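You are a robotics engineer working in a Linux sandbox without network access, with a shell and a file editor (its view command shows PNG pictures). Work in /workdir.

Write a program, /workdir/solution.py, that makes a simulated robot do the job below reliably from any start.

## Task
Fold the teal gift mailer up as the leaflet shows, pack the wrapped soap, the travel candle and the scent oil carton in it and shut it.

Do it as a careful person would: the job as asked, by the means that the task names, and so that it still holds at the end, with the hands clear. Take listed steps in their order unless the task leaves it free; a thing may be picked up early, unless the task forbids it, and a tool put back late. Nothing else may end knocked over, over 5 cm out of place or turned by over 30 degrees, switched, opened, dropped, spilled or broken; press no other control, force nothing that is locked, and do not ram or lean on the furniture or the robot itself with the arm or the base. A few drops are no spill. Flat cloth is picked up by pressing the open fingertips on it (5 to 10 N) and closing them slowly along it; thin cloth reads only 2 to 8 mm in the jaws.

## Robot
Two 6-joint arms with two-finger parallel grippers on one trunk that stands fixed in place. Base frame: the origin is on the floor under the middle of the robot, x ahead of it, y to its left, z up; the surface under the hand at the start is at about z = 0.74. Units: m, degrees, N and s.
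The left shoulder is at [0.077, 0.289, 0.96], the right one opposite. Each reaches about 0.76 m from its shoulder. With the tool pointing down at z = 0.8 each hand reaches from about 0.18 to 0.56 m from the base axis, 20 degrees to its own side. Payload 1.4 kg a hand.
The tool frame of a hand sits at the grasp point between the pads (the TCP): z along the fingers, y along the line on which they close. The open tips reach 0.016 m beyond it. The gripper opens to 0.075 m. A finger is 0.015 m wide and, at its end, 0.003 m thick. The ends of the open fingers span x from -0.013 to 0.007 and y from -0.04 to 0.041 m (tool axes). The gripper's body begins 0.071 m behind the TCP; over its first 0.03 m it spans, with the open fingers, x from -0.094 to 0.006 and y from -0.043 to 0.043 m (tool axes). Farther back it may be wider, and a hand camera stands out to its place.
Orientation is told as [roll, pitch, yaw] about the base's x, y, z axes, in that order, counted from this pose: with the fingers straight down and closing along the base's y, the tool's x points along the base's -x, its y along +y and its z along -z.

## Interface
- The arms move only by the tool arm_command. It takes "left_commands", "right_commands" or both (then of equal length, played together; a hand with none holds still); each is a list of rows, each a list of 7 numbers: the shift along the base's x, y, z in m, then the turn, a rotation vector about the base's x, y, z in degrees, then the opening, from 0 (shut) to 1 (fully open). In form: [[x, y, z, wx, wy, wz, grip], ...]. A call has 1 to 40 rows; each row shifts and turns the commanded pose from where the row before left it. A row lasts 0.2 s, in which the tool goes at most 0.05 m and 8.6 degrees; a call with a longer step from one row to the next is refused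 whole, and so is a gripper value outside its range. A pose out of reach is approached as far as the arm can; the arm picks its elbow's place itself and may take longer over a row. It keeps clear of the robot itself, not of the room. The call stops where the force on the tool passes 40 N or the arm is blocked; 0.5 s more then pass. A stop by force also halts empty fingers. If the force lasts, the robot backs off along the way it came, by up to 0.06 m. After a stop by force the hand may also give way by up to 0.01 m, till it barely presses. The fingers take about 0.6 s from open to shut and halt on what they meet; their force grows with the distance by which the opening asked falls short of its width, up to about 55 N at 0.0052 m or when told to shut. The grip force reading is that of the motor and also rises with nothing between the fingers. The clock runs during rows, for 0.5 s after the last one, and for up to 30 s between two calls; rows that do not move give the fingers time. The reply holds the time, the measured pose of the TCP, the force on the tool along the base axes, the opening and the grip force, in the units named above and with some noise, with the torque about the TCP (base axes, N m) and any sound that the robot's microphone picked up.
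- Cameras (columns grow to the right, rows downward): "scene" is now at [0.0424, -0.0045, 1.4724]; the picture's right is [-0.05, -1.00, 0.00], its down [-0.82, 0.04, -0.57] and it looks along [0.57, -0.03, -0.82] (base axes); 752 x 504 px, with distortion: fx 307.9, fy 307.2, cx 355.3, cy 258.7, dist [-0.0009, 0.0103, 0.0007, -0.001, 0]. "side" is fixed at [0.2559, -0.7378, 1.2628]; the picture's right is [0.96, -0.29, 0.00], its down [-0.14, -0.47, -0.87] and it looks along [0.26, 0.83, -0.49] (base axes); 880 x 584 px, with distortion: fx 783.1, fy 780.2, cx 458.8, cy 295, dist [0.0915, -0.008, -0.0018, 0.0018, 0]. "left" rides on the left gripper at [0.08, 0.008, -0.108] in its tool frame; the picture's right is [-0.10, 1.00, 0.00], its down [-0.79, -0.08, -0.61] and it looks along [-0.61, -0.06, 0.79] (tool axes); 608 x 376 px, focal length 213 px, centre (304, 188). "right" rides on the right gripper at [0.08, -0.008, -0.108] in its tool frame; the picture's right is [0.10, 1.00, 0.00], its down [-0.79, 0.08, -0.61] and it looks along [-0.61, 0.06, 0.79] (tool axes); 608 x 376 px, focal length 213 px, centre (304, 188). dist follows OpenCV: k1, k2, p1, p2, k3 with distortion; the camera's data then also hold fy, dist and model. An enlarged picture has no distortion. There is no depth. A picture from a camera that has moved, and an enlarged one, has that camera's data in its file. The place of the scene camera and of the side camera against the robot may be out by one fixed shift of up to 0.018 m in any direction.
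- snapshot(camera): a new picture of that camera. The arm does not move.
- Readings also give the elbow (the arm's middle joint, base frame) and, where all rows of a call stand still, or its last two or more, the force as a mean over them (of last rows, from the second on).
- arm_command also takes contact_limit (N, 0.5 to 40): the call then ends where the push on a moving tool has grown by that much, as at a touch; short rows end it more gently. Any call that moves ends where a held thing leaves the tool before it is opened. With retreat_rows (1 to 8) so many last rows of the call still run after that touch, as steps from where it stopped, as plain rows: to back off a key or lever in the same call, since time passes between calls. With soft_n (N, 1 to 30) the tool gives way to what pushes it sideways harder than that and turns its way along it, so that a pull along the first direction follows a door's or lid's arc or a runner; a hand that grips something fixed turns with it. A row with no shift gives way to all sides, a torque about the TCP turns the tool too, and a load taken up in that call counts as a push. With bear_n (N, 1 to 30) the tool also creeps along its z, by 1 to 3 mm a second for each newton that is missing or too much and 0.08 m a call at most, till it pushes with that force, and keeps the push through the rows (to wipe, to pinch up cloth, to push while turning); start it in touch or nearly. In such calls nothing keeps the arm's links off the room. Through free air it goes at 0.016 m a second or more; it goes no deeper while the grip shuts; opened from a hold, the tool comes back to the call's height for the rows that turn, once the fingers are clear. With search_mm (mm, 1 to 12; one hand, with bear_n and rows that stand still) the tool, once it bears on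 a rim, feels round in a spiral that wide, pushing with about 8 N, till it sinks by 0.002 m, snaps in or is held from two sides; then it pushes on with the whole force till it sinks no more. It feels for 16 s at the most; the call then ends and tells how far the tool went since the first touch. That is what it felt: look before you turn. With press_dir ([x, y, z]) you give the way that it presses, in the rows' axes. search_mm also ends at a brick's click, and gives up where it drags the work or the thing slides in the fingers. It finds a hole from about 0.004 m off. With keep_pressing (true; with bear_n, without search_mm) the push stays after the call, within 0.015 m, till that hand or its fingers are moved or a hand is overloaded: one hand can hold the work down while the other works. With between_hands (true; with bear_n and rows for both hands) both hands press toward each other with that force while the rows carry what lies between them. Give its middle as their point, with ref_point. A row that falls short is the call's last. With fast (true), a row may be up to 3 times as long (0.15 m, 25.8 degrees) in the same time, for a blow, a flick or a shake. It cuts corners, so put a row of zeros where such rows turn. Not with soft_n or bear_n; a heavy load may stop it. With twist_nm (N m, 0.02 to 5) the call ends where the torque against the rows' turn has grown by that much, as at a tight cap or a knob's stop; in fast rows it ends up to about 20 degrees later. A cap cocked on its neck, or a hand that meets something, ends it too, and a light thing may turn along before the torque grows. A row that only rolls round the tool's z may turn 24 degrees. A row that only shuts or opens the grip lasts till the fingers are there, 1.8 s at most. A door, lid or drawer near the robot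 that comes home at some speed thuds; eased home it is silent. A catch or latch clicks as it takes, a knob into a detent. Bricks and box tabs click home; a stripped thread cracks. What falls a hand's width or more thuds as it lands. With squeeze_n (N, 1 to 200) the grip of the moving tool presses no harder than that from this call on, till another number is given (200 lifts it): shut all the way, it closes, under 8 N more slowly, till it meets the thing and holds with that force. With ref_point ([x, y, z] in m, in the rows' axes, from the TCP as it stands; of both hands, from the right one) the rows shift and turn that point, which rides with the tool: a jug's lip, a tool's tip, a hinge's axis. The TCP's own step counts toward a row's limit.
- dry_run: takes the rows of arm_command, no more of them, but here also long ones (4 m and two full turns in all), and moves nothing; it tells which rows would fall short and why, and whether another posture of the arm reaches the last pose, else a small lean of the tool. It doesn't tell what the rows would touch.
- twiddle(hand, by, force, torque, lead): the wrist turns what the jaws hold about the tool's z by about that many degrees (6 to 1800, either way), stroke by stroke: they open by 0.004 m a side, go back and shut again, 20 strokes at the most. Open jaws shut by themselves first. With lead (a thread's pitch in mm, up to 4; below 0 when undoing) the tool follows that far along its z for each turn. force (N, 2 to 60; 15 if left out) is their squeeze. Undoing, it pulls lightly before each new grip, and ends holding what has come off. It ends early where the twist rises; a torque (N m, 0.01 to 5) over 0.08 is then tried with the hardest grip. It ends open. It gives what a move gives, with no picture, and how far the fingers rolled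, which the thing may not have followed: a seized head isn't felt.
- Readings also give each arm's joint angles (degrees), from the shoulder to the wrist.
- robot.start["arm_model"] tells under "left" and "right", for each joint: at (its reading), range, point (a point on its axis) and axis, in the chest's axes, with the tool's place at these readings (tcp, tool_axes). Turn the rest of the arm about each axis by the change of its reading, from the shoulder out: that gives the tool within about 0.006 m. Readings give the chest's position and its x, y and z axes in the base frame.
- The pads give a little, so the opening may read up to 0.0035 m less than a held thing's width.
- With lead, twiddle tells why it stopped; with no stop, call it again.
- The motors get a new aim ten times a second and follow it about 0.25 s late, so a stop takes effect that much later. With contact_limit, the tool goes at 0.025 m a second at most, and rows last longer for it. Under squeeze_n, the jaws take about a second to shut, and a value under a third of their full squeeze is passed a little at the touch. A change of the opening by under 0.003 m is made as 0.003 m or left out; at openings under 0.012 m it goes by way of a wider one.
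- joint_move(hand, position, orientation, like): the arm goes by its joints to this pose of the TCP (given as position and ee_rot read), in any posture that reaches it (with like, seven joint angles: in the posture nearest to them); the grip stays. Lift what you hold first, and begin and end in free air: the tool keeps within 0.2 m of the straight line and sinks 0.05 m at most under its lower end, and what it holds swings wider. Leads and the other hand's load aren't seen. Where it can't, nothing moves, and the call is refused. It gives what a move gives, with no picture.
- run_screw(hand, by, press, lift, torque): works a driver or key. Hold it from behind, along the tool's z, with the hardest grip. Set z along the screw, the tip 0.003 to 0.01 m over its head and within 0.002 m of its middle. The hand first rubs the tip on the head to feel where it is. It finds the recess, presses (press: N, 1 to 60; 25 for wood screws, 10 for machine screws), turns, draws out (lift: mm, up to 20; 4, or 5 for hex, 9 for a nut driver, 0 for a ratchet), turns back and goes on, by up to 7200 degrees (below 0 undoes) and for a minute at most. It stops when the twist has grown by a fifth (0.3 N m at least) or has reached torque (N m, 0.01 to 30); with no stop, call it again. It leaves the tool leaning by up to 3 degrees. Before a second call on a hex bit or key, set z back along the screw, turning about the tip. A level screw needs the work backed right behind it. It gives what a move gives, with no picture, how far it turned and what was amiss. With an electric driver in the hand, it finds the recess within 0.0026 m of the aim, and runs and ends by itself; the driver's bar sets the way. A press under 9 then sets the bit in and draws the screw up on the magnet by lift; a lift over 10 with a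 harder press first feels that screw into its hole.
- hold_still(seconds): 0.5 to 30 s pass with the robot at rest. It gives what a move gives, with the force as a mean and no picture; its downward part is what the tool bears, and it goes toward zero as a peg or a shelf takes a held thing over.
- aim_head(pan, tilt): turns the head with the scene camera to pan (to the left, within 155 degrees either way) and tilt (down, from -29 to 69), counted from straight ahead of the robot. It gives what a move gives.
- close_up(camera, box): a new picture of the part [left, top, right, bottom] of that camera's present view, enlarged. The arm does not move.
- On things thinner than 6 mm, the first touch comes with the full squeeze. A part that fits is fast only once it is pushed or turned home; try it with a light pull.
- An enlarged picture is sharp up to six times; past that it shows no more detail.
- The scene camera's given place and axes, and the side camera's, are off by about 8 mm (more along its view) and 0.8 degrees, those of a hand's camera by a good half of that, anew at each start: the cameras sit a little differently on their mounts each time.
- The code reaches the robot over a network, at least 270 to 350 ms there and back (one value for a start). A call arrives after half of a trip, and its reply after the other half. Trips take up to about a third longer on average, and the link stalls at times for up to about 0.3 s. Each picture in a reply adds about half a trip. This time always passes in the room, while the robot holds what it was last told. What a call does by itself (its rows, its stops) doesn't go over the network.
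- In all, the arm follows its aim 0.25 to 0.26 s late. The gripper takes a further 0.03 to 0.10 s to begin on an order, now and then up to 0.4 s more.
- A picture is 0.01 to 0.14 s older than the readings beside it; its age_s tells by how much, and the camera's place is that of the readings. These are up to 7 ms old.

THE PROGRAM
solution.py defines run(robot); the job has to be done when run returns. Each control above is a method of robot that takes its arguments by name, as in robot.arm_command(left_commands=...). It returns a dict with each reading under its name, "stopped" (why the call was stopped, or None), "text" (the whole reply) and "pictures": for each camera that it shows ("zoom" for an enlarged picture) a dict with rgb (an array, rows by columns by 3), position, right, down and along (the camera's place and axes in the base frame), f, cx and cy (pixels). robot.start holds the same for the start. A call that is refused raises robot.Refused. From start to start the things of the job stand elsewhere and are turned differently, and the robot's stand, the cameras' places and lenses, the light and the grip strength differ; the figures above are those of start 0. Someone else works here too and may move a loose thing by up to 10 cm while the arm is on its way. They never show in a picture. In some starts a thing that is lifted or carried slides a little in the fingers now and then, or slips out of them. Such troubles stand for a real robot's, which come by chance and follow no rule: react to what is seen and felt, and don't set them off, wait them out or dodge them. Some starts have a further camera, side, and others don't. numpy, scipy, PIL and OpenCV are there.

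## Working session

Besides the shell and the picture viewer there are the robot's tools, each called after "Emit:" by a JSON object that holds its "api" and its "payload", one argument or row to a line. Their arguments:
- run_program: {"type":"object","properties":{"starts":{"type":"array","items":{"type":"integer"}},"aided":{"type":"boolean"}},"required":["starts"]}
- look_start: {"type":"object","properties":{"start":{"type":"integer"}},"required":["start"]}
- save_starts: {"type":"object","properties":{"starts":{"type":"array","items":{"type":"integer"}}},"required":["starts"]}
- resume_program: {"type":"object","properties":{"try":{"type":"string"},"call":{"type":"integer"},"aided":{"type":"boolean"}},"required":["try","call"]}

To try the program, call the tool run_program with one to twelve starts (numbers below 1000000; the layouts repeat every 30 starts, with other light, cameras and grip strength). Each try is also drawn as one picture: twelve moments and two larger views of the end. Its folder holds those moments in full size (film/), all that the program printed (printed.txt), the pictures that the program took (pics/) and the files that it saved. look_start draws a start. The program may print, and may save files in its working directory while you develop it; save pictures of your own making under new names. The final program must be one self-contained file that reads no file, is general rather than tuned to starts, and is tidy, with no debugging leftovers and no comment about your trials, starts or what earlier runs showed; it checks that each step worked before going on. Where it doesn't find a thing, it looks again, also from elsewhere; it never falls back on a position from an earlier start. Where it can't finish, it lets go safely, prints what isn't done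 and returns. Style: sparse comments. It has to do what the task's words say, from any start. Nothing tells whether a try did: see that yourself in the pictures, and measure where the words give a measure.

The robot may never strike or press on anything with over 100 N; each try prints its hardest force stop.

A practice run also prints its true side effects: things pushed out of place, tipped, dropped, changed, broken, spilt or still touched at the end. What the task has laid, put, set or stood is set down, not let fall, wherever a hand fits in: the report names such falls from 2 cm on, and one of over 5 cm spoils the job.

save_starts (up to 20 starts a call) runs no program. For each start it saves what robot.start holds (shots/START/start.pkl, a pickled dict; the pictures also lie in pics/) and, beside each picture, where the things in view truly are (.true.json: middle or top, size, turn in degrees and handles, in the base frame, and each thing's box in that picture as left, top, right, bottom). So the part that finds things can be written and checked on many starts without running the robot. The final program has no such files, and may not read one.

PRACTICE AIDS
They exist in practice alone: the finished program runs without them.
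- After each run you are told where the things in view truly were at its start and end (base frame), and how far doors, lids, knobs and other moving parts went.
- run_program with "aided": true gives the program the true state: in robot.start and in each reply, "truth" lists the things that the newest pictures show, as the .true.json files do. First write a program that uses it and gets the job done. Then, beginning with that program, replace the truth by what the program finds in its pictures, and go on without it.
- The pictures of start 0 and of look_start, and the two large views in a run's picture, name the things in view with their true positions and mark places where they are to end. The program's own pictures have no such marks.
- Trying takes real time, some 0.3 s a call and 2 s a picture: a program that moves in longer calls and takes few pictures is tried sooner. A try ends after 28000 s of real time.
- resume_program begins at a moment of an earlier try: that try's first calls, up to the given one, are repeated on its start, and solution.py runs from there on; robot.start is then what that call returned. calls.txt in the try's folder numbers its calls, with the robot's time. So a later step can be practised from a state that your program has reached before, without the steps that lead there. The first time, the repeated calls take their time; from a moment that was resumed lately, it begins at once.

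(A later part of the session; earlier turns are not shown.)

```bash
cd /workdir && cat src/dev.py && cat mk.sh fin.sh && cat s.py
```

```text
# ======== dev harness
import pickle, os, glob, time
np.set_printoptions(suppress=True, precision=1, linewidth=220)
def say(*a): print(*[round(float(x),1) if isinstance(x,(float,np.floating)) else x for x in a])
class Counted:
    def __init__(s,robot,n=0): s._r=robot; s.start=robot.start; s.Refused=robot.Refused; s.n=n; s.truth={t['name']:t for t in robot.start.get('truth',[])}; s.clock=0; s.last={}
    def __getattr__(s,k):
        f=getattr(s._r,k)
        def g(**kw):
            s.n+=1; r=f(**kw); s.clock=r.get('clock',s.clock); s.last=r
            s.truth.update({t['name']:t for t in r.get('truth',[])})
            odd=[f'{a}: {v}'[:200] for a,v in r.items() if a not in ('stopped','text','clock','chest position','chest axes','head pan, tilt','truth','pictures') and not a.startswith(('left_','right_')) and 'joints allow' not in a and 'stops so far' not in a and not a.startswith('stopped')]
            pass
            if (odd or r.get('stopped')) and k not in('dry_run','snapshot','close_up'): print('  !',s.n,k,r.get('stopped'),odd)
            return r
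        return g
def plain(o): return {k:v for k,v in vars(o).items() if k not in('robot','hands','arms','scene','mailer','rgb','teal','card','colours','table','goods','last_look')}
def ck(j,name):
    st={k:v for k,v in j.hands.state.items() if k!='pictures'}
    pickle.dump(dict(n=j.robot.n,job=plain(j),hands={**plain(j.hands),'state':st,'goals':{s:vars(w) for s,w in j.hands.goals.items()}},arms={s:plain(a) for s,a in j.hands.arms.items()},scene=plain(j.scene),mailer=plain(j.mailer),table=plain(j.table),goods=[plain(g) for g in getattr(j,'goods',[])],truth=j.robot.truth),open(f'ck_{name}.pkl','wb'))
    print(f'== {name} call {j.robot.n} t={j.robot.clock:.0f}')
def new(cls,d): o=cls.__new__(cls); vars(o).update(d); return o
def pick_ck(robot,cks):
    def t(c):
        tr,name=c.split(':'); n=pickle.load(open(f'/workdir/runs/{tr}/ck_{name}.pkl','rb'))['n']
        return abs([float(l.split()[1]) for l in open(f'/workdir/runs/{tr}/calls.txt') if l.split()[0]==str(n)][0]-robot.start['clock'])
    return min(cks.split(),key=t).split(':')
def resume(robot,cls,tr,name):
    d=pickle.load(open(f'/workdir/runs/{tr}/ck_{name}.pkl','rb')); r=Counted(robot,d['n']); r.truth={**d['truth'],**r.truth}
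    j=new(cls,d['job']); j.robot=r; j.hands=new(Hands,d['hands']); j.hands.robot=r; vars(j.hands).setdefault('goals',{}); j.hands.arms={s:new(Arm,a) for s,a in d['arms'].items()}
    for a in j.hands.arms.values(): a.limits=np.maximum(a.range.T+[[2],[-2]],vec(-180,-180,STRAIGHT_ELBOW,-180,-180,-180))
    j.hands.goals={s:new(Way,w) for s,w in j.hands.goals.items()}
    vars(j).setdefault('tabs',{1:0,-1:0}); vars(j).setdefault('pried',set()); j.scene=new(View,d['scene']); j.mailer=new(Mailer,d['mailer'])
    if 'table' in d: j.table=new(Table,d['table'])
    if d.get('goods'): j.goods=[new(Good,g) for g in d['goods']]
    return j
TN={'front':'front wall','back':'back wall','lid':'lid','tuck':'tuck flap'}
for _s in SIDES:
    for _a,_b in (('front ear','front ear'),('back ear','back ear'),('outer','outer wall'),('top','wall top'),('inner','inner wall'),('wing','lid wing')): TN[_a,_s]=NAME[_s]+' '+_b
def short(n): return n if isinstance(n,str) else NAME[n[1]][0].upper()+''.join(w[:2] for w in n[0].split())
def true_angles(j): return {k:j.robot.truth['teal gift mailer '+v]['now'] for k,v in TN.items() if 'teal gift mailer '+v in j.robot.truth}
def true_place(j):
    m=j.robot.truth['teal gift mailer']; return vec(1e3*m['centre'][0],1e3*m['centre'][1],m['yaw']+90)
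def fmt(a): return ' '.join(f'{short(k)}={v:.0f}' for k,v in a.items() if abs(v)>1.6)
from scipy.spatial import cKDTree
def hand_cloud(gap):
    P=[]
    for s in np.r_[0:30:3,30:82:5]:
        x0=np.interp(s,[0,47,70],[-8,-48,-94]); y1=np.interp(s,[0,26,69],[2.2,7,24.5])
        for x in np.linspace(x0,6.5,max(3,int((6.5-x0)/5))):
            for y in (0,y1): P+=[(x,gap/2+y,16-s),(x,-gap/2-y,16-s)]
    for s in (81,98,115):
        for x in np.linspace(-97,7,12):
            for y in np.linspace(-43,43,10): P.append((x,y,16-s))
    for s in range(115,270,12):
        for a in range(0,360,20): P.append((-44+(30 if s<210 else 42)*cos(a),(30 if s<210 else 42)*sin(a),16-s))
    for k in np.linspace(0,1,8): P+=[(7+70*k,y,16-112-25*k) for y in(-10,10)]
    for x in (72,92,112):
        for y in(-24,0,24):
            for s in(120,140,160): P.append((x,y,16-s))
    return np.array(P)-TIP
def cloud(w): return hand_cloud(w.gap)@w.rot.T+w.tip
def hand_gap(a,b): return cKDTree(cloud(a)).query(cloud(b))[0].min()
def panel_gaps(w,m,below=8,smin=0):
    C=cloud(w); C=C[-(C-w.tip)@w.rot[:,2]>=smin]; out={}
    for n,(R,t) in m.frames().items():
        p=PANELS[n]; L=(C-t)@R; d=np.hypot(np.maximum((L[:,:2]@p.normals.T-p.limits).max(1),0),np.maximum(abs(L[:,2]-CARD/2)-CARD/2,0))
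        if d.min()<below: out[short(n)]=(round(float(d.min()),1),int(-(C[d.argmin()]-w.tip)@w.rot[:,2]))
    return out
def now(j,s): return Way(*j.hands.pose(s),j.hands.gap(s))
VERBOSE=[1]; SHOWN={}
def news(j):
    a=true_angles(j); out={k:v for k,v in a.items() if abs(v-SHOWN.get(k,0))>0.8}; SHOWN.update(out)
    return ' '.join(f'{short(k)}={v:.0f}' for k,v in out.items())
def tr(j,tag,*sides,fresh=False):
    if not VERBOSE[0]: return
    m=j.mailer; h=j.hands; hg=hand_gap(*[Way(*h.told[s],h.gaps[s]) for s in SIDES])
    if fresh and j.robot.truth: j.picture_of(m)
    print(' ',tag,' '.join(f'{NAME[s][0]}:{m.local(h.tip(s)).round()} F{h.force(s)@m.rot}' for s in sides),'|',news(j),'|',true_place(j) if j.robot.truth and fresh else '',f'HANDS {hg:.0f}' if hg<40 else '')
def trace(j,tag,side,way):
    if VERBOSE[0]>1: tr(j,f'{tag} lag {(way.tip-j.hands.tip(side))@j.mailer.rot}',side,fresh=VERBOSE[0]>2)
def true_good(j,g):
    t=j.robot.truth[g.name]; off=j.offset
    g.foot=vec(1e3*t['centre'][0]+off[0],1e3*t['centre'][1]+off[1],1e3*t['foot_top_z'][0]); g.heading=t['yaw']+off[2]
STOP=[None]; CHEAT=[0]; TRIES=[99]
class Stop(Exception): pass
LOUD={}
def dev_step(j,key,n):
    if LOUD: VERBOSE[0]=LOUD.get(key[0],1)
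    if n>=TRIES[0]: raise Stop()
    name=key[0]+''.join(c for c in key[1][:24] if c.isalpha() or c=='-')[:8]+str(n)
    if name==STOP[0]: ck(j,name); raise Stop()
    ck(j,name)
def fresh_angles(j):
    seen={t['name'] for t in j.robot.last.get('truth',[])}
    return {k:v for k,v in true_angles(j).items() if 'teal gift mailer '+TN[k] in seen}
def dev_keep(j,view,m,before,creases):
    d=dict(view=plain(view),rgb=view.rgb.astype('uint8'),place=m.place.copy(),prior=dict(m.angles),before=dict(before.angles),creases=creases)
    if j.robot.truth: d.update(true=true_angles(j),fresh=list(fresh_angles(j)),true_place=true_place(j))
    pickle.dump(d,open(f'look_{j.robot.n:03d}.pkl','wb'))
SEEN={}
def dev_seen(j,m,view,share,count):
    ch={k:v for k,v in m.angles.items() if abs(v-SEEN.get(k,0))>2.5}; SEEN.update(ch)
    out=f'  look {j.robot.n} {m.place} {share:.2f}/{count} '+' '.join(f'{short(k)}={v:.0f}' for k,v in ch.items())
    if j.robot.truth:
        ta=fresh_angles(j); bad={k:v for k,v in ta.items() if abs(v-m.angles[k])>3}
        out+=f' | off {m.place-true_place(j)} '+' '.join(f'{short(k)} {m.angles[k]:.0f}!={v:.0f}' for k,v in bad.items())
        if CHEAT[0]: m.angles.update({k:v for k,v in ta.items() if abs(v-m.angles[k])>CHEAT[0]})
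    print(out)
def skeleton(j,s,w):
    a=j.hands.arms[s]; q=a.aim(w)[0]; _,_,J,P=a.true(q); ax=J[3:].T
    seg=[(P[2]+30*EZ,P[3]),(P[3]-25*ax[3],P[3]+25*ax[3]),(P[3],P[4]),(P[4]-40*ax[4],P[4]+25*ax[4]),(P[5],w.tip+w.rot@vec(-42,0,-125))]
    return np.vstack([np.linspace(p,r,10) for p,r in seg])
def arm_gap(j,wl,wr):
    A,B=skeleton(j,LEFT,wl),skeleton(j,RIGHT,wr); D=np.linalg.norm(A[:,None]-B[None],axis=2)-76; i,k=np.unravel_index(D.argmin(),D.shape)
    x=min(cKDTree(A).query(cloud(wr))[0].min(),cKDTree(B).query(cloud(wl))[0].min())-38
    return f'{D.min():.0f}({i/10:.1f},{k/10:.1f})/{x:.0f}/{hand_gap(wl,wr):.0f}'
def wrist_gaps(j,s,w,m,below=20):
    C=skeleton(j,s,w)[10:40]; out={}
    for n,(R,t) in m.frames().items():
        p=PANELS[n]; L=(C-t)@R; d=np.hypot(np.maximum((L[:,:2]@p.normals.T-p.limits).max(1),0),abs(L[:,2]))-38
        if d.min()<below: out['w'+short(n)]=round(float(d.min()))
    return out
def goods_truth(j): return {n:t for n,t in j.robot.truth.items() if 'mailer ' not in n}
def dev_found(j,v,missing):
    pickle.dump(dict(view=plain(v),rgb=v.rgb.astype('uint8'),truth=goods_truth(j),place=j.mailer.place),open(f'goods_{j.robot.n:03d}.pkl','wb'))
    out=[]
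    for g in j.goods:
        if g in missing: out.append('MISSING'); continue
        t=j.robot.truth.get(g.name); o=f'{j.mailer.local(g.foot).round()}/{wrap(g.heading-j.mailer.place[2],180):.0f}'
        if t:
            tm=Mailer(true_place(j)); o+=f" err{(j.mailer.local(g.foot)-tm.local(vec(*(1e3*np.array(t['centre'][:2])),1e3*t['foot_top_z'][0]))).round()}"+(f" TILT{t['tilt']}" if t['tilt']>3 else '')
        out.append(o)
    print('  goods',*out)
def dev_hand(j,g):
    v=j.hand_view(RIGHT)
    pickle.dump(dict(view=plain(v),rgb=v.rgb.astype('uint8'),truth=goods_truth(j),good=plain(g)),open(f'hand_{j.robot.n:03d}.pkl','wb'))
def dev_film(j):
    try: j.robot.snapshot(camera='side')
    except Exception as e: pass

def dev_end(j):
    if j.mailer is not None: ck(j,'end')
    if j.robot.truth: print('END',fmt(true_angles(j)))
def probe(j,side,way,d):
    h=j.hands; a=h.arms[side]; poses=[h.told[side]]+[a.read(a.aim(w)[1])[:2] for w in [way.but(120*EZ-60*d),way.but(-60*d)]+[way.but(k*d) for k in range(0,60,5)]]
    rows=[[*(difference(p,q)/[1e3,1e3,1e3,1,1,1]).tolist(),float(way.gap/75)] for p,q in zip(poses,poses[1:])]
    print('PROBE',j.robot.dry_run(**{NAME[side]+'_commands':rows})['text'][:300])
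cd /workdir; cat $(ls src/?.py) src/dev.py - > solution.py; python3 -m py_compile solution.py && echo built
cd /workdir; cat src/?.py | grep -v '# dev$' | sed 's/except Halted as why:$/except Halted:/' | python3 -c "
import sys,re
s=sys.stdin.read(); s=re.sub(r'\n+(# -{20,})',r'\n\n\n\1',s); print(s.rstrip())" > solution.py; python3 -m py_compile solution.py && echo final built; python3 -m pyflakes solution.py 2>/dev/null
import sys,glob,re
for d in sorted(glob.glob(f'runs/{sys.argv[1]}*')):
    L=open(d+'/printed.txt').read().splitlines(); out=[]
    for l in L:
        if l.startswith('=='): w=l.split(); out.append(f'{w[1]}@{w[3]}')
        elif 'HALTED' in l: out.append('['+l.strip()[7:70]+']')
        elif l.startswith(('Not done','The mailer','END','GIVEUP','Trace')) or 'Error' in l: out.append('\n   '+l[:170])
        elif l.startswith('   posture'): out.append('<p'+l.split()[-1]+'>')
    print(d[5:],' '.join(out),'t=',(re.findall(r't=(\d+)',' '.join(L)) or [0])[-1])
```

```bash
cd /workdir && cat src/a.py src/b.py src/c.py
```

```text
"""Fold the gift mailer, pack the three goods and shut it.

Lengths are in mm, angles in degrees, forces in N. The mailer's own frame has its origin on
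the table under the middle of the base, X toward the lid and Y to the left.
"""
import copy
import re
from collections import Counter

import cv2
import numpy as np
from scipy.ndimage import map_coordinates
from scipy.optimize import lsq_linear
from scipy.spatial.transform import Rotation

TABLE = 740.0
LEFT, RIGHT = 1, -1
SIDES = (LEFT, RIGHT)
NAME = {LEFT: 'left', RIGHT: 'right'}
EX, EY, EZ = np.eye(3)
DOWN = np.diag([-1.0, 1.0, -1.0])


class GiveUp(Exception):
    """The job cannot be carried on."""


class Halted(Exception):
    """A step did not go as planned and has to be begun again."""


def vec(*values):
    return np.array(values, float)


def sin(angle):
    return np.sin(np.radians(angle))


def cos(angle):
    return np.cos(np.radians(angle))


def unit(v):
    return np.asarray(v, float) / np.linalg.norm(v)


def wrap(angle, period=360):
    return (angle + period / 2) % period - period / 2


def turn(axis, angle):
    """Rotation matrix about a unit axis."""
    x, y, z = axis
    k = np.array([[0, -z, y], [z, 0, -x], [-y, x, 0]])
    return np.eye(3) + sin(angle) * k + (1 - cos(angle)) * k @ k


def from_rotvec(v):
    return Rotation.from_rotvec(v, degrees=True).as_matrix()


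def to_rotvec(rot):
    return Rotation.from_matrix(rot).as_rotvec(degrees=True)


# ---------------------------------------------------------------- arms

JOINTS = [0, 1, 3, 4, 5, 6]
STIFFNESS = np.radians([80e3, 80e3, 80e3, 10e3, 10e3, 10e3])  # N mm per degree
FRICTION = vec(400, 600, 600, 80, 80, 80)  # N mm
GIVE = 0.08  # how much the links yield under load, as a share of what the motors show
STRAIGHT_ELBOW = 30
TIP = vec(-2.5, 0, 16)  # middle of the fingers' end, in the tool frame
FULL_GAP = 75.0
# Boxes round the gripper's body, the wrist, the camera's stalk and the camera, from the fingertip in tool axes.
BULK = np.array([[(-94, -43, -115), (10, 43, -72)], [(-80, -38, -270), (-4, 38, -115)],
                 [(9, -10, -140), (80, 10, -112)], [(74, -24, -160), (115, 24, -120)]])


class Arm:
    """Kinematics of one arm: as the motors read it, and as it truly stands."""

    def __init__(self, start, side):
        model = start['arm_model'][NAME[side]]
        chest = np.array(start['chest position'])
        self.side = side
        self.zero = np.array(model['at'])[JOINTS]
        self.range = np.array(model['range'])[JOINTS]
        self.limits = np.maximum(self.range.T + [[2], [-2]], vec(-180, -180, STRAIGHT_ELBOW, -180, -180, -180))
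        self.points = 1e3 * (np.array(model['point'])[JOINTS] + chest)
        self.axes = [unit(a) for a in np.array(model['axis'])[JOINTS]]
        self.tcp = 1e3 * (np.array(model['tcp']) + chest)
        self.tool = Rotation.from_matrix(np.array(model['tool_axes']).T).as_matrix()
        self.offsets, self.shift = np.zeros(6), np.zeros(3)
        self.lens_turn, self.lens_shift = np.zeros(3), np.zeros(3)

    def read(self, q):
        """Fingertip, tool axes, Jacobian (per degree) and joint places for these joint angles."""
        rot, move, axes, points = np.eye(3), np.zeros(3), [], []
        for axis, point, angle in zip(self.axes, self.points, q - self.zero):
            axes.append(rot @ axis)
            points.append(rot @ point + move)
            step = turn(axis, angle)
            move = move + rot @ (point - step @ point)
            rot = rot @ step
        axes, points = np.array(axes), np.array(points)
        tip = rot @ (self.tcp + self.tool @ TIP) + move
        jacobian = np.vstack([np.radians(np.cross(axes, tip - points).T), axes.T])
        return tip, rot @ self.tool, jacobian, points

    def true(self, q):
        tip, rot, jacobian, points = self.read(q + self.offsets)
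        return tip + self.shift, rot, jacobian, points + self.shift

    def solve(self, model, tip, rot, q, limits=None):
        """Joint angles for a pose. Where they would pass their limits, the hand leans to keep its tip in place."""
        low, high = self.range.T if limits is None else limits
        q = np.clip(q, low, high)
        for _ in range(30):
            at, axes, jacobian, _ = model(q)
            turns = vec(0.3, 0.15, 0.3)[:, None] * rot.T
            jacobian = np.vstack([jacobian[:3], turns @ jacobian[3:], 0.02 * np.eye(6)])
            error = np.r_[tip - at, turns @ to_rotvec(rot @ axes.T), np.zeros(6)]
            step = np.linalg.lstsq(jacobian, error, rcond=None)[0]
            if (q + step < low).any() or (q + step > high).any():
                step = lsq_linear(jacobian, error, (low - q, high - q), method='bvls').x
            q = q + step * min(1, 25 / (abs(step).max() + 1e-9))
            if abs(step).max() < 0.01:
                break
        return q

    def guess(self, tip):
        out = tip - self.points[0]
        swing = -self.side * np.degrees(np.arctan2(out[1], out[0]))
        return vec(swing, 35, 90, 40, 90, swing)

    def nearest(self, tip, rot):
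        return self.read(self.solve(self.read, tip, rot, self.guess(tip), self.limits))[:2]

    def yielding(self, q, way):
        jacobian = self.true(q)[2]
        return (1 + GIVE) * (np.degrees(jacobian[:3].T) @ way.force + jacobian[3:].T @ way.moment) / STIFFNESS

    def aim(self, way):
        """The joint angles at a waypoint, and those to command so that the hand exerts its load there."""
        q = self.solve(self.true, way.tip, way.rot, self.guess(way.tip), self.limits)
        q = self.solve(self.true, way.tip, way.rot, q, self.limits - self.yielding(q, way))
        return q, np.clip(q + self.yielding(q, way), *self.limits)

    def margin(self, way, obstacles=np.zeros((1, 3))):
        """How comfortably a waypoint is reached, roughly in degrees; negative if it is not."""
        q, told = self.aim(way)
        tip, rot, _, _ = self.true(q)
        miss = np.linalg.norm(np.r_[tip - way.tip, to_rotvec(rot @ way.rot.T)])
        near = ((obstacles - tip) @ rot)[:, None]
        room = np.maximum(BULK[:, 0] - near, near - BULK[:, 1]).max(2).min()
        tip, rot, _, points = self.read(told)
        body = [tip + rot @ p for p in ([105, 0, -140], [-42, 0, -110], [-42, 0, -210])] + [points[3]]
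        slab = min(max(p[0] - 140, p[2] - 880) - r for p, r in zip(body, (25, 65, 40, 45)))
        pole = min(np.hypot(*p[:2]) for p in body) - 130
        return min(abs(told - self.limits).min() - miss, slab / 2, pole / 2, room / 1.5)


class Way:
    """A waypoint: true fingertip place, tool axes, finger gap, and the load to exert there."""

    def __init__(self, tip, rot, gap=0.0, force=(0, 0, 0), moment=(0, 0, 0)):
        self.tip, self.rot, self.gap = np.array(tip, float), rot, gap
        self.force, self.moment = np.array(force, float), np.array(moment, float)

    def but(self, shift=0.0, **changes):
        return Way(**{**vars(self), 'tip': self.tip + shift, **changes})


def difference(start, end):
    """The shift of the TCP and the turn that lead from one pose to another."""
    return np.r_[end[0] - start[0] - (end[1] - start[1]) @ TIP, to_rotvec(end[1] @ start[1].T)]


def between(start, end, share):
    return start[0] + share * (end[0] - start[0]), from_rotvec(share * to_rotvec(end[1] @ start[1].T)) @ start[1]


class Hands:
    """Moves both hands by true poses, and keeps track of what the robot was told."""

    carrying, clicks = False, 0

    def __init__(self, robot):
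        self.robot = robot
        self.state = dict(robot.start)
        self.arms = {s: Arm(robot.start, s) for s in SIDES}
        self.told = {s: self.reading(s) for s in SIDES}
        self.gaps = {s: self.gap(s) for s in SIDES}
        self.trims = {s: 1 for s in SIDES}
        self.goals = {}

    def note(self, reply):
        self.state.update(reply)
        self.clicks += str(reply.get('heard')).count('click')
        return reply

    def reading(self, side):
        rot = Rotation.from_euler('xyz', self.state[NAME[side] + '_ee_rot'], degrees=True).as_matrix() @ DOWN
        return 1e3 * np.array(self.state[NAME[side] + '_position']) + rot @ TIP, rot

    def gap(self, side):
        return min(FULL_GAP, 1e3 * self.state[NAME[side] + '_finger_gap'])

    def joints(self, side):
        arm = self.arms[side]
        return arm.solve(arm.read, *self.reading(side), np.array(self.state[NAME[side] + '_joint angles'])[JOINTS])

    def lag(self, side):
        arm, q = self.arms[side], self.joints(side)
        return q, arm.solve(arm.read, *self.told[side], q) - q

    def pose(self, side):
        q, lag = self.lag(side)
        return self.arms[side].true(q - GIVE * lag)[:2]

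    def tip(self, side):
        return self.pose(side)[0]

    def force(self, side):
        """What the fingertip exerts, from how far the soft joints lag behind their aim."""
        q, lag = self.lag(side)
        lever = np.degrees(self.arms[side].true(q)[2][:3].T)
        return np.linalg.lstsq(lever / FRICTION[:, None], STIFFNESS * lag / FRICTION, rcond=None)[0]

    def rows(self, paths, step):
        """The commanded poses and gaps, row by row, each with the number of its waypoint."""
        def longest(pairs, step, angle):
            steps = np.array([difference(a, b) for a, b in pairs]).reshape(-1, 2, 3)
            return (np.linalg.norm(steps, axis=2) / [step, angle]).max()

        rows, poses = [], dict(self.told)
        for leg in range(max(map(len, paths.values()))):
            ways = {s: path[min(leg, len(path) - 1)] for s, path in paths.items()}
            ends = {s: self.arms[s].read(self.arms[s].aim(way)[1])[:2] for s, way in ways.items()}
            least = int(longest([(poses[s], ends[s]) for s in paths], step, 8)) + 1
            for count in range(least, 4 * least + 4):
                lines = {s: [poses[s]] + [self.arms[s].nearest(*between(poses[s], ends[s], k / count))
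                                          for k in range(1, count)] + [ends[s]] for s in paths}
                if longest([pair for line in lines.values() for pair in zip(line, line[1:])], 49, 8.5) < 1:
                    break
            else:
                raise Halted('there is no smooth way')
            rows += [(leg, {s: (lines[s][k + 1], np.clip(ways[s].gap, 0, FULL_GAP)) for s in paths})
                     for k in range(count)]
            poses.update(ends)
        return rows

    def play(self, rows, **options):
        """One call of the robot. Returns how many rows were done, and why it ended early if it did."""
        sides, commands = list(rows[0][1]), {}
        poses = {s: [self.told[s]] + [row[s][0] for _, row in rows] for s in sides}
        for s in sides:
            commands[NAME[s] + '_commands'] = [
                [*(difference(a, b) / [1e3, 1e3, 1e3, 1, 1, 1]).tolist(), float(row[s][1] / FULL_GAP)]
                for a, b, (_, row) in zip(poses[s], poses[s][1:], rows)]
        idle = {s: self.reading(s) for s in SIDES if s not in sides}
        try:
            reply = self.note(self.robot.arm_command(**commands, **options))
        except self.robot.Refused as why:
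            raise Halted(f'refused: {why}')
        short = {s: why for s in sides for key, why in reply.items() if key.startswith(NAME[s] + ' hand out of reach')}
        trouble = reply['stopped'] or ' '.join(short.values())
        numbers = re.findall(r'row (\d+)', trouble)
        done = min([int(n) for n in numbers] + [len(rows)])
        for s in sides:
            self.told[s], self.gaps[s] = rows[done - 1][1][s]
        for s, why in short.items():
            length = np.linalg.norm(difference(*poses[s][done - 1:done + 1])[:3])
            lack = 1e3 * float((re.findall(r'short by ([\d.]+) m', why) or [0])[0])
            self.told[s], self.trims[s] = between(*poses[s][done - 1:done + 1], max(0, 1 - lack / (length + 0.1))), 0
        for s in SIDES if reply['stopped'] else ():
            self.told[s], self.trims[s] = idle.get(s) or self.reading(s), 0
        return done, trouble

    def move(self, paths, step=35.0, rest=0, patience=3, **options):
        """Play a path (or one waypoint) for each hand named."""
        paths = {s: p if isinstance(p, list) else [p] for s, p in paths.items()}
        bearing = [s for s, goal in self.goals.items() if any(way.force[2] < -10 for way in [goal] + paths.get(s, []))]
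        self.goals.update({s: path[-1] for s, path in paths.items()})
        rows = self.rows(paths, step)
        rows += rows[-1:] * rest
        for first in range(0, len(rows), 40):
            done, trouble = self.play(rows[first:first + 40], **options)
            # Card sliding out of the jaws stops a call, and so may the friction in an arm that bears down hard.
            # Any stop takes the load off both hands.
            strained = [s for s in bearing if re.search(NAME[s] + r' hand\): the force .* at 4[0-5] N', trouble)]
            if patience and (strained or 'left the tool' in trouble and not self.carrying):
                paths = {s: paths.get(s, [])[rows[first + done - 1][0]:] or [goal] for s, goal in self.goals.items()}
                paths.update({s: [way.but(force=0.85 * way.force) for way in paths[s]] for s in strained})
                return self.move(paths, step, rest, patience - 1, **options)
            if trouble:
                raise Halted(trouble)

    def trim(self, side):
        """With the hand at rest in free air, correct the record of what it was told."""
        self.trims[side] += 1
        self.told[side] = between(self.told[side], self.reading(side), max(1 / self.trims[side], 0.1))

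# ---------------------------------------------------------------- the mailer

CARD = 2.5
ROLL = {'outer': 90, 'top': 80, 'inner': 100}  # the creases of a finished side wall
MOST = {'front': 108, 'back': 108, 'lid': 92, 'tuck': 90}  # how far creases can stand when left alone


class Panel:
    """A rigid piece of the blank. Its outline is given flat, and it folds up about its crease."""

    def __init__(self, parent, crease, outward, outline, creased, holes=()):
        self.parent = parent
        self.crease = vec(*crease, CARD / 2)
        self.outward = vec(*outward, 0)
        self.axis = np.cross(self.outward, EZ)
        outline = np.array(outline, float)
        hull = cv2.convexHull(outline.astype('float32'))[:, 0].astype(float)
        sides = np.roll(hull, -1, 0) - hull
        self.normals = sides[:, ::-1] * [1, -1] / np.linalg.norm(sides, axis=1)[:, None]
        self.limits = (self.normals * hull).sum(1)
        self.outline = np.c_[outline, np.full(len(outline), CARD / 2)]
        marks = []
        for loop, sign in [(outline, 1)] + [(np.array(h, float), -1) for h in holes]:
            sign *= np.sign(cv2.contourArea(loop.astype('float32'), True))
            for i, (a, b) in enumerate(zip(loop, np.roll(loop, -1, 0))):
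                length = np.linalg.norm(b - a)
                normal = sign * (b - a)[::-1] * [1, -1] / length
                count = int(length / 5) if length > 6 else 0
                cut = loop is not outline or i not in creased
                marks += [[*(a + (b - a) * (k + 0.5) / count), CARD / 2, *normal, 0, cut] for k in range(count)]
        self.marks = np.array(marks).reshape(-1, 7)
        self.spread = np.vstack([k * self.marks[::2, :3] + (1 - k) * self.outline.mean(0) for k in (1, 0.65, 0.3)])


def both_halves(half):
    return half + [(x, -y) for x, y in half[::-1]]


def make_panels():
    slots = [[(a * 17, b * 84.7), (a * 39.7, b * 84.7), (a * 39.7, b * 89.4), (a * 17, b * 89.4)]
             for a in (1, -1) for b in (1, -1)]
    panels = {
        'base': Panel(None, (0, 0), (1, 0), both_halves([(-54.1, 93.3), (54.1, 93.3)]), range(4), slots),
        'front': Panel('base', (-54.1, 0), (-1, 0), both_halves(
            [(-54.1, 91.1), (-108.7, 91.1), (-108.7, 10.8), (-103.3, 9.4), (-98.6, 3.5)]), (0, 8, 9)),
        'back': Panel('base', (54.1, 0), (1, 0), both_halves([(54.1, 91.1), (109.3, 91.1)]), range(4)),
        'lid': Panel('back', (108.7, 0), (1, 0), both_halves([(107.7, 83), (213.5, 83)]), range(4)),
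        'tuck': Panel('lid', (212.3, 0), (1, 0), both_halves(
            [(212.3, 77.6), (239, 77.6), (248, 75.8), (255.3, 71), (260, 63.7), (261.8, 55)]), (11,))}
    ear = [(57.3, 89.8), (57.3, 136.3), (61, 140.2), (91.2, 140.2), (105.3, 115), (107, 89.8)]
    for side in SIDES:
        for name, parent, crease, outline, creased in (
                ('front ear', 'front', 89.8, [(-x, y) for x, y in ear], (5,)),
                ('back ear', 'back', 89.8, ear, (5,)),
                ('outer', 'base', 93.3, [(55.3, 93.3), (55.3, 149.5), (-55.3, 149.5), (-55.3, 93.3)], (1, 3)),
                ('top', ('outer', side), 148.2, [(51, 147.1), (51, 156.3), (-51, 156.3), (-51, 147.1)], (1, 3)),
                ('inner', ('top', side), 155.1, [
                    (51, 155.1), (48.4, 208.8), (38.5, 208.8), (17.5, 208.8), (-17.5, 208.8), (-38.5, 208.8),
                    (-48.4, 208.8), (-51, 155.1)], (2, 4, 7)),
                ('wing', 'lid', 81.7, [
                    (111.3, 81.7), (112.5, 90), (116, 97), (121.5, 104.5), (130, 112.5), (141.5, 120),
                    (155.3, 128.3), (190.6, 128.3), (206.7, 81.7)], (8,))):
            panels[name, side] = Panel(
                parent, (0, side * crease), (0, side), [(x, side * y) for x, y in outline], creased)
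    return panels


PANELS = make_panels()


class Mailer:
    """Where the mailer lies (x, y, heading) and how far each crease is folded."""

    def __init__(self, place, angles=None):
        self.place = np.array(place, float)
        self.angles = dict(angles or {name: 0.0 for name in PANELS})

    def folded(self, changes):
        return Mailer(self.place, {**self.angles, **changes})

    @property
    def rot(self):
        return turn(EZ, self.place[2])

    def at(self, *point):
        return vec(*self.place[:2], TABLE) + self.rot @ vec(*point)

    def way(self, *direction):
        return self.rot @ vec(*direction)

    def local(self, point):
        return (point - self.at(0, 0, 0)) @ self.rot

    def frames(self):
        """For each panel, the rotation and shift that take its flat outline into the room."""
        frames = {'base': (self.rot, self.at(0, 0, 0))}
        for name, panel in PANELS.items():
            if panel.parent:
                rot, shift = frames[panel.parent]
                fold = turn(panel.axis, self.angles[name])
                frames[name] = rot @ fold, shift + rot @ (panel.crease - fold @ panel.crease)
        return frames

    def corners(self):
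        return [PANELS[name].outline @ rot.T + shift for name, (rot, shift) in self.frames().items()]

    def surface(self):
        return np.vstack([PANELS[name].spread @ rot.T + shift for name, (rot, shift) in self.frames().items()])

    def exposed(self):
        """The panels whose edges are not covered by others."""
        covered = [(ear, s) for s in SIDES if self.rolled(s) > 250 for ear in ('front ear', 'back ear')]
        return [name for name in PANELS if name not in covered + ['base'] * bool(self.angles['front'] > 60)]

    def rolled(self, side):
        """The angle of a side's inner wall against the table."""
        return sum(self.angles[name, side] for name in ROLL)


def carried_by(name):
    """A panel and all that hangs on it."""
    return [name] + [n for child, p in PANELS.items() if p.parent == name for n in carried_by(child)]
```

```bash
cd /workdir && cat src/f.py src/g.py
```

```text
# ---------------------------------------------------------------- looking and moving about

# Where a hand looks at the blank from: along its reach, across it, height; lean back, lean aside, roll.
LOOKOUTS = [(-40, 0, 170, 10, 0, 0), (-60, 60, 110, 35, 25, 50), (20, 40, 70, 10, 35, -70),
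            (-110, 0, 80, 42, 0, 0), (-20, -50, 90, 25, -30, -60), (-60, -40, 100, 15, -25, 75),
            (0, 0, 130, 20, 10, 30), (-70, 20, 120, 25, -10, -30)]


def posture(back=0.0, aside=0.0, roll=0.0):
    """Tool axes for a hand that leans toward -X and toward +Y, with its jaws turned from Y by roll."""
    along = -unit([-np.tan(np.radians(back)), np.tan(np.radians(aside)), 1])
    across = unit(np.cross(turn(EZ, roll) @ EY, along))
    return np.c_[across, np.cross(along, across), along]


def slant(side, toward, rise):
    """Tool axes for a low hand that comes from its side, swung toward -X and raised over the table."""
    return turn(EZ, side * toward) @ posture(0, side * (90 - rise))


class Station:
    """The robot at its table: both hands, the head's camera and what is known of the mailer."""

    def __init__(self, robot):
        self.robot, self.hands = robot, Hands(robot)
        self.mailer = self.scene = self.table = self.last_look = None
        self.tabs = {s: 0 for s in SIDES}
        self.head_turn, self.head_shift = np.eye(3), np.zeros(3)

    def home(self, side):
        return Way((250, 460 if side == LEFT else -420, 920), DOWN)

    def park(self, *sides):
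        ways = {s: Way(*self.hands.pose(s), self.hands.gaps[s]) for s in sides}
        self.hands.move({s: [way.but(max(0, TABLE + 120 - way.tip[2]) * EZ), self.home(s).but(gap=way.gap)]
                         for s, way in ways.items()}, step=45)

    def withdraw(self, side, back=60):
        """Let go, back the hand out along its fingers and raise it."""
        hands = self.hands
        way = Way(*hands.pose(side), hands.gaps[side])
        if hands.gap(side) > 1.5:
            hands.move({side: way}, step=15)
            way.gap = max(way.gap, hands.gap(side) + 14)
        out = way.but(-back * way.rot[:, 2] + (60 - back) * EZ, gap=way.gap and max(way.gap, 60))
        hands.move({side: [way] * 3 + [out, out.but(max(0, TABLE + 100 - out.tip[2]) * EZ)]}, step=25, squeeze_n=200)

    def get_clear(self):
        self.hands.carrying = False
        waiting = sorted(SIDES, key=lambda s: -self.hands.tip(s)[2])
        for back in (60, 60, 25, 0, 0, -20, 0, 0):
            side = waiting.pop(0)
            try:
                if self.hands.tip(side)[2] < TABLE + 150:
                    self.withdraw(side, back)
                self.park(side)
            except Halted:
                waiting.append(side)
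            if not waiting:
                return

    def corrected(self, picture):
        view = View(picture)
        view.rot, view.eye = self.head_turn @ view.rot, view.eye + self.head_shift
        return view

    def close_up(self, box):
        view = self.corrected(self.robot.close_up(camera='scene', box=box)['pictures']['zoom'])
        view.box = box
        return view

    def hand_view(self, side):
        hands = self.hands
        picture = hands.note(self.robot.snapshot(camera=NAME[side]))['pictures'][NAME[side]]
        sighting = Sighting(picture, hands.joints(side), hands.reading(side), hands.gap(side))
        sighting.view.rot, sighting.view.eye = sighting.expected(hands.arms[side])
        return sighting.view

    def enlarge(self, points, border=30):
        """A close-up from the head's camera that takes in these points."""
        pixels, size = self.scene.project(np.array(points)), self.scene.size
        middle = (pixels.max(0) + pixels.min(0)) / 2
        half = size * np.clip(((np.ptp(pixels, axis=0) / 2 + border * self.scene.f / 800) / size).max(), 0.085, 0.5)
        middle = np.clip(middle, half, size - half)
        return self.close_up([int(v) for v in np.r_[middle - half, middle + half]])

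    def picture_of(self, mailer, border=30):
        return self.enlarge(np.vstack(mailer.corners()), border)

    def survey(self):
        """Find the flat blank and set the head's camera right by it."""
        for pan in (6, 30, -20):
            self.hands.note(self.robot.aim_head(pan=pan, tilt=60))
            self.head_turn, self.head_shift = np.eye(3), np.zeros(3)
            self.scene = View(self.robot.snapshot(camera='scene')['pictures']['scene'])
            mailer, score = find_mailer(self.scene, Mailer((400, 100, 0)), range(-180, 180, 4), 450)
            if score < 0.6:
                continue
            view = self.picture_of(mailer)
            rot, eye = view.rot, view.eye
            fit_edges(mailer, view, [20, 12, 8, 6], place=(20, 20, 5))
            share, count = fit_edges(mailer, view, [8, 5, 3, 2, 2], camera=(1, 10))
            if share > 0.7 and count > 200:
                self.mailer, self.head_turn, self.head_shift = mailer, view.rot @ rot.T, view.eye - eye
                self.table = Table(self.overview(), mailer)
                return
        raise GiveUp('the flat mailer was not found')

    def lookout(self, side, spec, gap):
        arm, (along, across, height, back, aside, roll) = self.hands.arms[side], spec
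        out = self.mailer.at(20, 0, 0) - arm.points[0]
        facing = turn(EZ, np.degrees(np.arctan2(out[1], out[0])))
        rot, distance = facing @ posture(back, side * aside, side * roll), np.hypot(*out[:2]) + along
        for _ in range(12):
            tip = vec(*arm.points[0][:2], TABLE) + facing @ vec(distance, side * across, height)
            if arm.margin(Way(tip, rot)) > 5:
                return Way(tip, rot, gap)
            distance += 25 * np.sign(430 - distance)
        return None

    def calibrate_arm(self, side):
        """Learn how the arm truly stands from its own camera's pictures of the blank."""
        hands, arm, sightings = self.hands, self.hands.arms[side], []
        for i, spec in enumerate(LOOKOUTS):
            way = self.lookout(side, spec, 0.0 if i % 2 else FULL_GAP)
            if way is None or len(sightings) >= 6:
                continue
            hands.move({side: way}, step=45, rest=3)
            picture = hands.note(self.robot.snapshot(camera=NAME[side]))['pictures'][NAME[side]]
            hands.trim(side)
            sighting = Sighting(picture, hands.joints(side), hands.reading(side), hands.gap(side))
            if locate_camera(arm, sighting, self.mailer, rough=len(sightings) < 2):
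                sightings.append(sighting)
                fit_arm(arm, sightings)
        self.park(side)
        fingertips = find_fingertips(arm, sightings)
        misfits = fit_arm(arm, sightings, fingertips)
        say('calibrated', side, np.round(misfits, 1), len(fingertips), arm.offsets, arm.shift, arm.lens_shift)  # dev
        return len(fingertips) > 0 and sum(m < 5 for m in misfits) >= 5

    def calibrate(self):
        for _ in range(4):
            try:
                self.park(*SIDES)
                self.survey()
                if all(map(self.calibrate_arm, SIDES)) and fit_edges(
                        self.mailer, self.picture_of(self.mailer), [2], place=(0.1, 0.1, 0.1))[0] > 0.7:
                    return
            except Halted as why:
                say('   HALTED', why)  # dev
                self.get_clear()
        raise GiveUp('the arms could not be calibrated')

    def overview(self):
        self.scene = self.corrected(self.robot.snapshot(camera='scene')['pictures']['scene'])
        return self.scene

    def look(self, before):
        """With the hands out of the way, see where the mailer is and how it is folded now."""
        m = self.mailer
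        fixed = [(name, s) for s in SIDES if self.tabs[s] for name in (*ROLL, 'front ear', 'back ear')]
        fixed += ['base'] + ['front', 'back'] * all(self.tabs.values())
        fixed += [('wing', s) for s in SIDES if m.angles['lid'] > 35]
        for attempt in range(4):
            shut = ['lid', 'tuck'] if m.angles['lid'] > 60 and attempt == 0 else []
            creases = [name for name in PANELS if name not in fixed + shut]
            view = self.enlarge(np.vstack(m.corners() + Mailer(m.place, before.angles).corners()), 40)
            dev_keep(self, view, m, before, creases)  # dev
            m = read_creases(m, view, creases)
            share, count = fit_edges(m, view, [2], place=(0.1, 0.1, 0.1))
            dev_seen(self, m, view, share, count)  # dev
            if share > (0.3 if attempt > 1 else 0.45) and count > 50:
                self.mailer, self.last_look = m, view
                return
            m = find_mailer(self.overview(), before if attempt % 2 else self.mailer, range(-60, 61, 3), 170)[0]
        raise GiveUp('the mailer is not to be seen')

    def confirm(self):
        """Make sure that no card has turned up where there was none at the last look."""
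        view = self.close_up(self.last_look.box)
        scale = view.f / np.linalg.norm(self.mailer.at(0, 0, 0) - view.eye)
        leaning = [self.mailer.folded({'back': self.mailer.angles['back'] + a}) for a in (-10, 0, 10)]
        known = np.max([self.last_look.teal] + [silhouette(m, view) for m in leaning], 0).astype('uint8')
        known = cv2.dilate(known, np.ones((int(8 * scale),) * 2))
        fresh = cv2.morphologyEx((view.teal > known).astype('uint8'), cv2.MORPH_OPEN, np.ones((3, 3)))
        if fresh.sum() > 100 * scale ** 2: say('   confirm', fresh.sum() / scale ** 2)  # dev
        if fresh.sum() > 900 * scale ** 2:
            raise Halted('the mailer has moved')

# ---------------------------------------------------------------- handling the card


def jut(rot, direction):
    """How far the end of a finger stands out from its middle in a direction."""
    x, _, z = direction @ rot
    return max(6.2 * x, -4.5 * x) + 1.3 * (1 - z)


def pressing(point, rot, force=0.0):
    return Way(point + jut(rot, -EZ) * EZ, rot, 0, -force * EZ)


def behind(mailer, name, point, rot, push=0.0, draw=0.0, clear=0.0):
    """A fingertip on the outside of a panel, pushing it in and toward its crease."""
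    (axes, shift), outward = mailer.frames()[name], PANELS[name].outward
    normal = axes[:, 2]
    return Way(axes @ vec(*point, 0) + shift - (jut(rot, normal) + clear) * normal, rot, 0,
               push * normal - draw * axes @ outward)


def moment(name, angle, rest):
    """Roughly what it takes, in N mm, to bend a crease from its rest to an angle."""
    kind = name if isinstance(name, str) else name[0]
    limit = {'front': 230, 'back': 230, 'lid': 170, 'tuck': 140, 'front ear': 50, 'back ear': 50}.get(kind, 105)
    return limit * np.clip((angle - rest) / max(12, 0.7 * rest), 0, 1)


def rest_after(peak):
    """The angle to which a crease springs back."""
    return max(0.0, 0.6 * (peak - 16))


def first_fit(options, margin):
    """The first option with a good margin of reach, or else the best one."""
    best = (-np.inf, None)
    for option in options:
        best = max(best, (margin(option), option), key=lambda pair: pair[0])
        if best[0] > 6:
            break
    if best[0] < 2: say('   posture', best[1] if isinstance(best[1], tuple) else '', best[0])  # dev
    return best[1]


class Handler(Station):
    untouched = False  # nothing has been folded since the last look

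    def easiest(self, side, options, ways):
        return first_fit(options, lambda option: min(map(self.hands.arms[side].margin, ways(option))))

    def stance(self, side, postures, point, force=0.0, height=CARD):
        """Tool axes with which a fingertip can bear on a point of the mailer."""
        m = self.mailer
        return m.rot @ posture(*self.easiest(
            side, postures, lambda p: [pressing(m.at(*point, height), m.rot @ posture(*p), force)]))

    def travel(self, side, way, height=90):
        """Go to a waypoint by way of a safe height, slowing down toward the end."""
        tip, rot = self.hands.pose(side)
        level = max(TABLE + height, min(tip[2], way.tip[2]))
        drop = max(0, level - way.tip[2])
        self.hands.move({side: [Way((*tip[:2], max(level, tip[2])), rot, self.hands.gaps[side]), way.but(drop * EZ)]
                         + [way.but(z * EZ) for z in (26, 13, 5, 0) if z < drop]}, rest=2)
        self.hands.trim(side)
        if self.untouched:
            self.confirm()

    def press(self, spots, force):
        """Set fingertips on the card and bear down: spots gives a point and tool axes for each hand."""
        for side, (point, rot) in spots.items():
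            self.travel(side, pressing(point + 8 * EZ, rot))
        self.hands.move({s: [pressing(p - 2 * EZ, rot)] * 2 + [pressing(p, rot, force)]
                         for s, (p, rot) in spots.items()}, step=8)

    def hold(self, side, point, postures, force, height=CARD):
        self.press({side: (self.mailer.at(*point, height), self.stance(side, postures, point, force, height))}, force)

    def lift_off(self, *sides, height=30):
        ways = {s: Way(*self.hands.pose(s), self.hands.gaps[s]) for s in sides}
        self.hands.move({s: [way, way.but(height * EZ)] for s, way in ways.items()})

    def pry(self, side, name, edge, span, rot, top):
        """Bend a flat flap up with one hand: one finger bears on the card behind the crease, the
        other takes the flap by its cut edge, and the hand rocks over the first."""
        hands, panel = self.hands, PANELS[name]
        out, axis = self.mailer.rot @ panel.outward, self.mailer.rot @ panel.axis
        pivot = self.mailer.at(*edge, CARD + jut(rot, -EZ)) - span * out

        def rocked(angle, lift, gap, inner=0.0, outer=0.0):
            half = turn(axis, angle) @ out * (gap / 2 + 1)
            return Way(pivot + half + lift * EZ, turn(axis, angle) @ rot, gap,
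                       -(inner + outer) * EZ, (inner - outer) * np.cross(half, EZ))

        wide = span + 5
        self.travel(side, rocked(-2.3, 6, wide))
        hands.move({side: [rocked(-2.3, -2, wide)] * 2 + [rocked(-2.3, 0, wide, 22, 5)]}, step=6)
        hands.move({side: rocked(-2.3, 0, span - 1, 22, 5).but(gap=0)}, squeeze_n=12, rest=7)
        tr(self, f'pinched {hands.gap(side):.1f}', side)  # dev
        hands.move({side: [rocked(a, 0, span - 1, 25, -min(3, a / 4)).but(gap=0) for a in np.linspace(0, top, 8)]})
        tr(self, f'rocked {hands.gap(side):.1f}', side)  # dev
        hands.move({side: [rocked(top, 0, span - 1, 12).but(gap=span + 12)] * 2 + [
            rocked(top / 2, 0, span + 12, 4), rocked(top / 2, 50, span + 12)]}, squeeze_n=200)

    def sweep(self, side, path, angles, most=4.0):
        """Follow path(angle, extra push) through the angles, pushing harder where the fingertip falls behind."""
        extra, self.untouched = 0.0, False
        for start, end in zip(angles, angles[1:]):
            steps = np.linspace(start, end, 4)[1:]
            for _ in range(3):
                self.hands.move({side: [path(a, extra) for a in steps]}, step=12)
                way = path(end, 0.0)
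                lag = (way.tip - self.hands.tip(side)) @ unit(path(end, 1.0).force - way.force)
                extra, steps = np.clip(extra + 0.15 * lag, 0, most), [end]
                trace(self, f'  a{end:.0f} extra {extra:.1f}', side, way)  # dev
                if lag < 5:
                    break

    def follow(self, side, ways, most, gain=0.11, near=5.5):
        """Take the fingertip through the waypoints, with more force where it is held back. Returns its last lag."""
        hands, extra, self.untouched = self.hands, np.zeros(3), False
        for way in ways:
            for _ in range(3):
                hands.move({side: way.but(force=way.force + extra)}, step=10)
                lag = way.tip - hands.tip(side)
                extra = np.clip(extra + gain * lag, -most, most)
                trace(self, f'  gap {way.gap:.0f} extra {extra @ self.mailer.rot}', side, way)  # dev
                if np.linalg.norm(lag) < near:
                    break
            if np.linalg.norm(lag) > 16:
                break
        return np.linalg.norm(lag)

    def on_wall(self, side, place, lean, down=0.0):
        """Jaws shut on the top of a side wall."""
        m, along = Mailer(place), -12 if self.mailer.angles['wing', side] < 45 else -19
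        return Way(m.at(along, 90 * side, 39), m.rot @ posture(lean), 0, -down * EZ)

    def grip_wall(self, side, down, *places):
        """Take the box by a side wall, in a way that also suits these other places."""
        place, leans = self.mailer.place, (33, 39, 44, 27) if self.mailer.angles['wing', side] < 45 else (40, 45, 36)
        lean = self.easiest(side, leans, lambda b: [self.on_wall(side, p, b, down) for p in (place, *places)])
        way = self.on_wall(side, place, lean)
        self.travel(side, way.but(38 * EZ, gap=30), height=110)
        self.hands.move({side: way.but(gap=30)}, step=15, rest=1)
        self.hands.move({side: way}, squeeze_n=25, rest=5)
        if not 6 < self.hands.gap(side) < 12:
            raise Halted('the wall is not in the jaws')
        self.hands.move({side: self.on_wall(side, place, lean, down)}, step=8)
        return lean

    def let_go_wall(self, side):
        way = Way(*self.hands.pose(side), 28)
        self.hands.move({side: [way.but(gap=0), way, way, way.but(-45 * way.rot[:, 2]), way.but(
            -45 * way.rot[:, 2] + 50 * EZ)]}, step=20, squeeze_n=200)

    def slide_box(self, route):
        """Slide the box along a list of places, held by a side wall."""
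        side = max((s for s in SIDES if self.tabs[s]),
                   key=lambda s: min(self.hands.arms[s].margin(self.on_wall(s, p, 36)) for p in (route[0], route[-1])))
        lean = self.grip_wall(side, 1.0, route[-1])
        self.hands.move({side: [self.on_wall(side, p, lean, 1.0) for p in route]}, step=15, rest=2)
        self.let_go_wall(side)
        self.mailer.place = route[-1].copy()

    def slide_blank(self, route, force=6):
        """Slide the unfolded mailer along a list of places, with a fingertip on each side panel."""
        def ways(side, lean, places):
            rot = posture(lean[0], side * lean[1], side * lean[2])
            return [pressing(Mailer(place).at(-10, 118 * side, CARD), rot, force) for place in places]

        leans = ((10, 15, 0), (15, 30, -45), (25, 38, -45), (0, 15, -60), (-12, 15, -80), (-22, 10, -80))
        paths = {s: ways(s, self.easiest(s, leans, lambda lean: ways(s, lean, route[::2] + route[-1:])), route)
                 for s in SIDES}
        self.press({s: (self.mailer.at(-10, 118 * s, CARD), path[0].rot) for s, path in paths.items()}, force)
        drag = 0.42 * force + 2
        self.hands.move({s: [b.but(force=b.force + drag * unit(b.tip - a.tip)) for a, b in zip(path, path[1:])]
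                         for s, path in paths.items()}, step=15, rest=1)
        self.lift_off(*SIDES)
        self.mailer.place = route[-1].copy()

    def route(self, ideal, room, slack=1.5):
        """A way over the bare table to the best place for the work, or None if the mailer lies well enough.
        Each row of ideal gives a y, and the x and heading that suit the arms there."""
        m, table = self.mailer, self.table
        foot = m.local(m.surface())
        foot = foot[foot[:, 2] < 65]
        shift, (ys, xs, headings) = np.mean([arm.shift for arm in self.hands.arms.values()], 0), np.array(ideal).T

        def clearance(place):
            return table.clearance(foot @ turn(EZ, place[2]).T + place)

        def cost(place):
            x, y = place[:2] - shift[:2]
            overhang = max(0, table.edge + 95 - place[0])
            return (((x - np.interp(y, ys, xs)) / 22) ** 2 + ((place[2] - np.interp(y, ys, headings)) / 4.5) ** 2
                    + ((y - ys[0]) / 60) ** 2 + (overhang / 8) ** 2)

        now = clearance(m.place)
        places = np.mgrid[340:500:8, 20:360:8, -6:26:2].reshape(3, -1).T.astype(float)
        for goal in sorted(places, key=cost):
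            if cost(m.place) + max(0, 0.75 * room - now) / 3 < 1.15 * cost(goal) + slack:
                return None
            for detour in (0, 40, 80, 130) if clearance(goal) >= room else ():
                stops = [m.place, m.place + detour * EY, goal + detour * EY, goal]
                route = [m.place] + [p for a, b in zip(stops, stops[1:]) for p in np.linspace(
                    a, b, int(np.ceil(np.linalg.norm((b - a) * [1, 1, 3]) / 25)) + 1)[1:]]
                if min(map(clearance, route)) >= min(now - 3, 8):
                    return route
        return None
```

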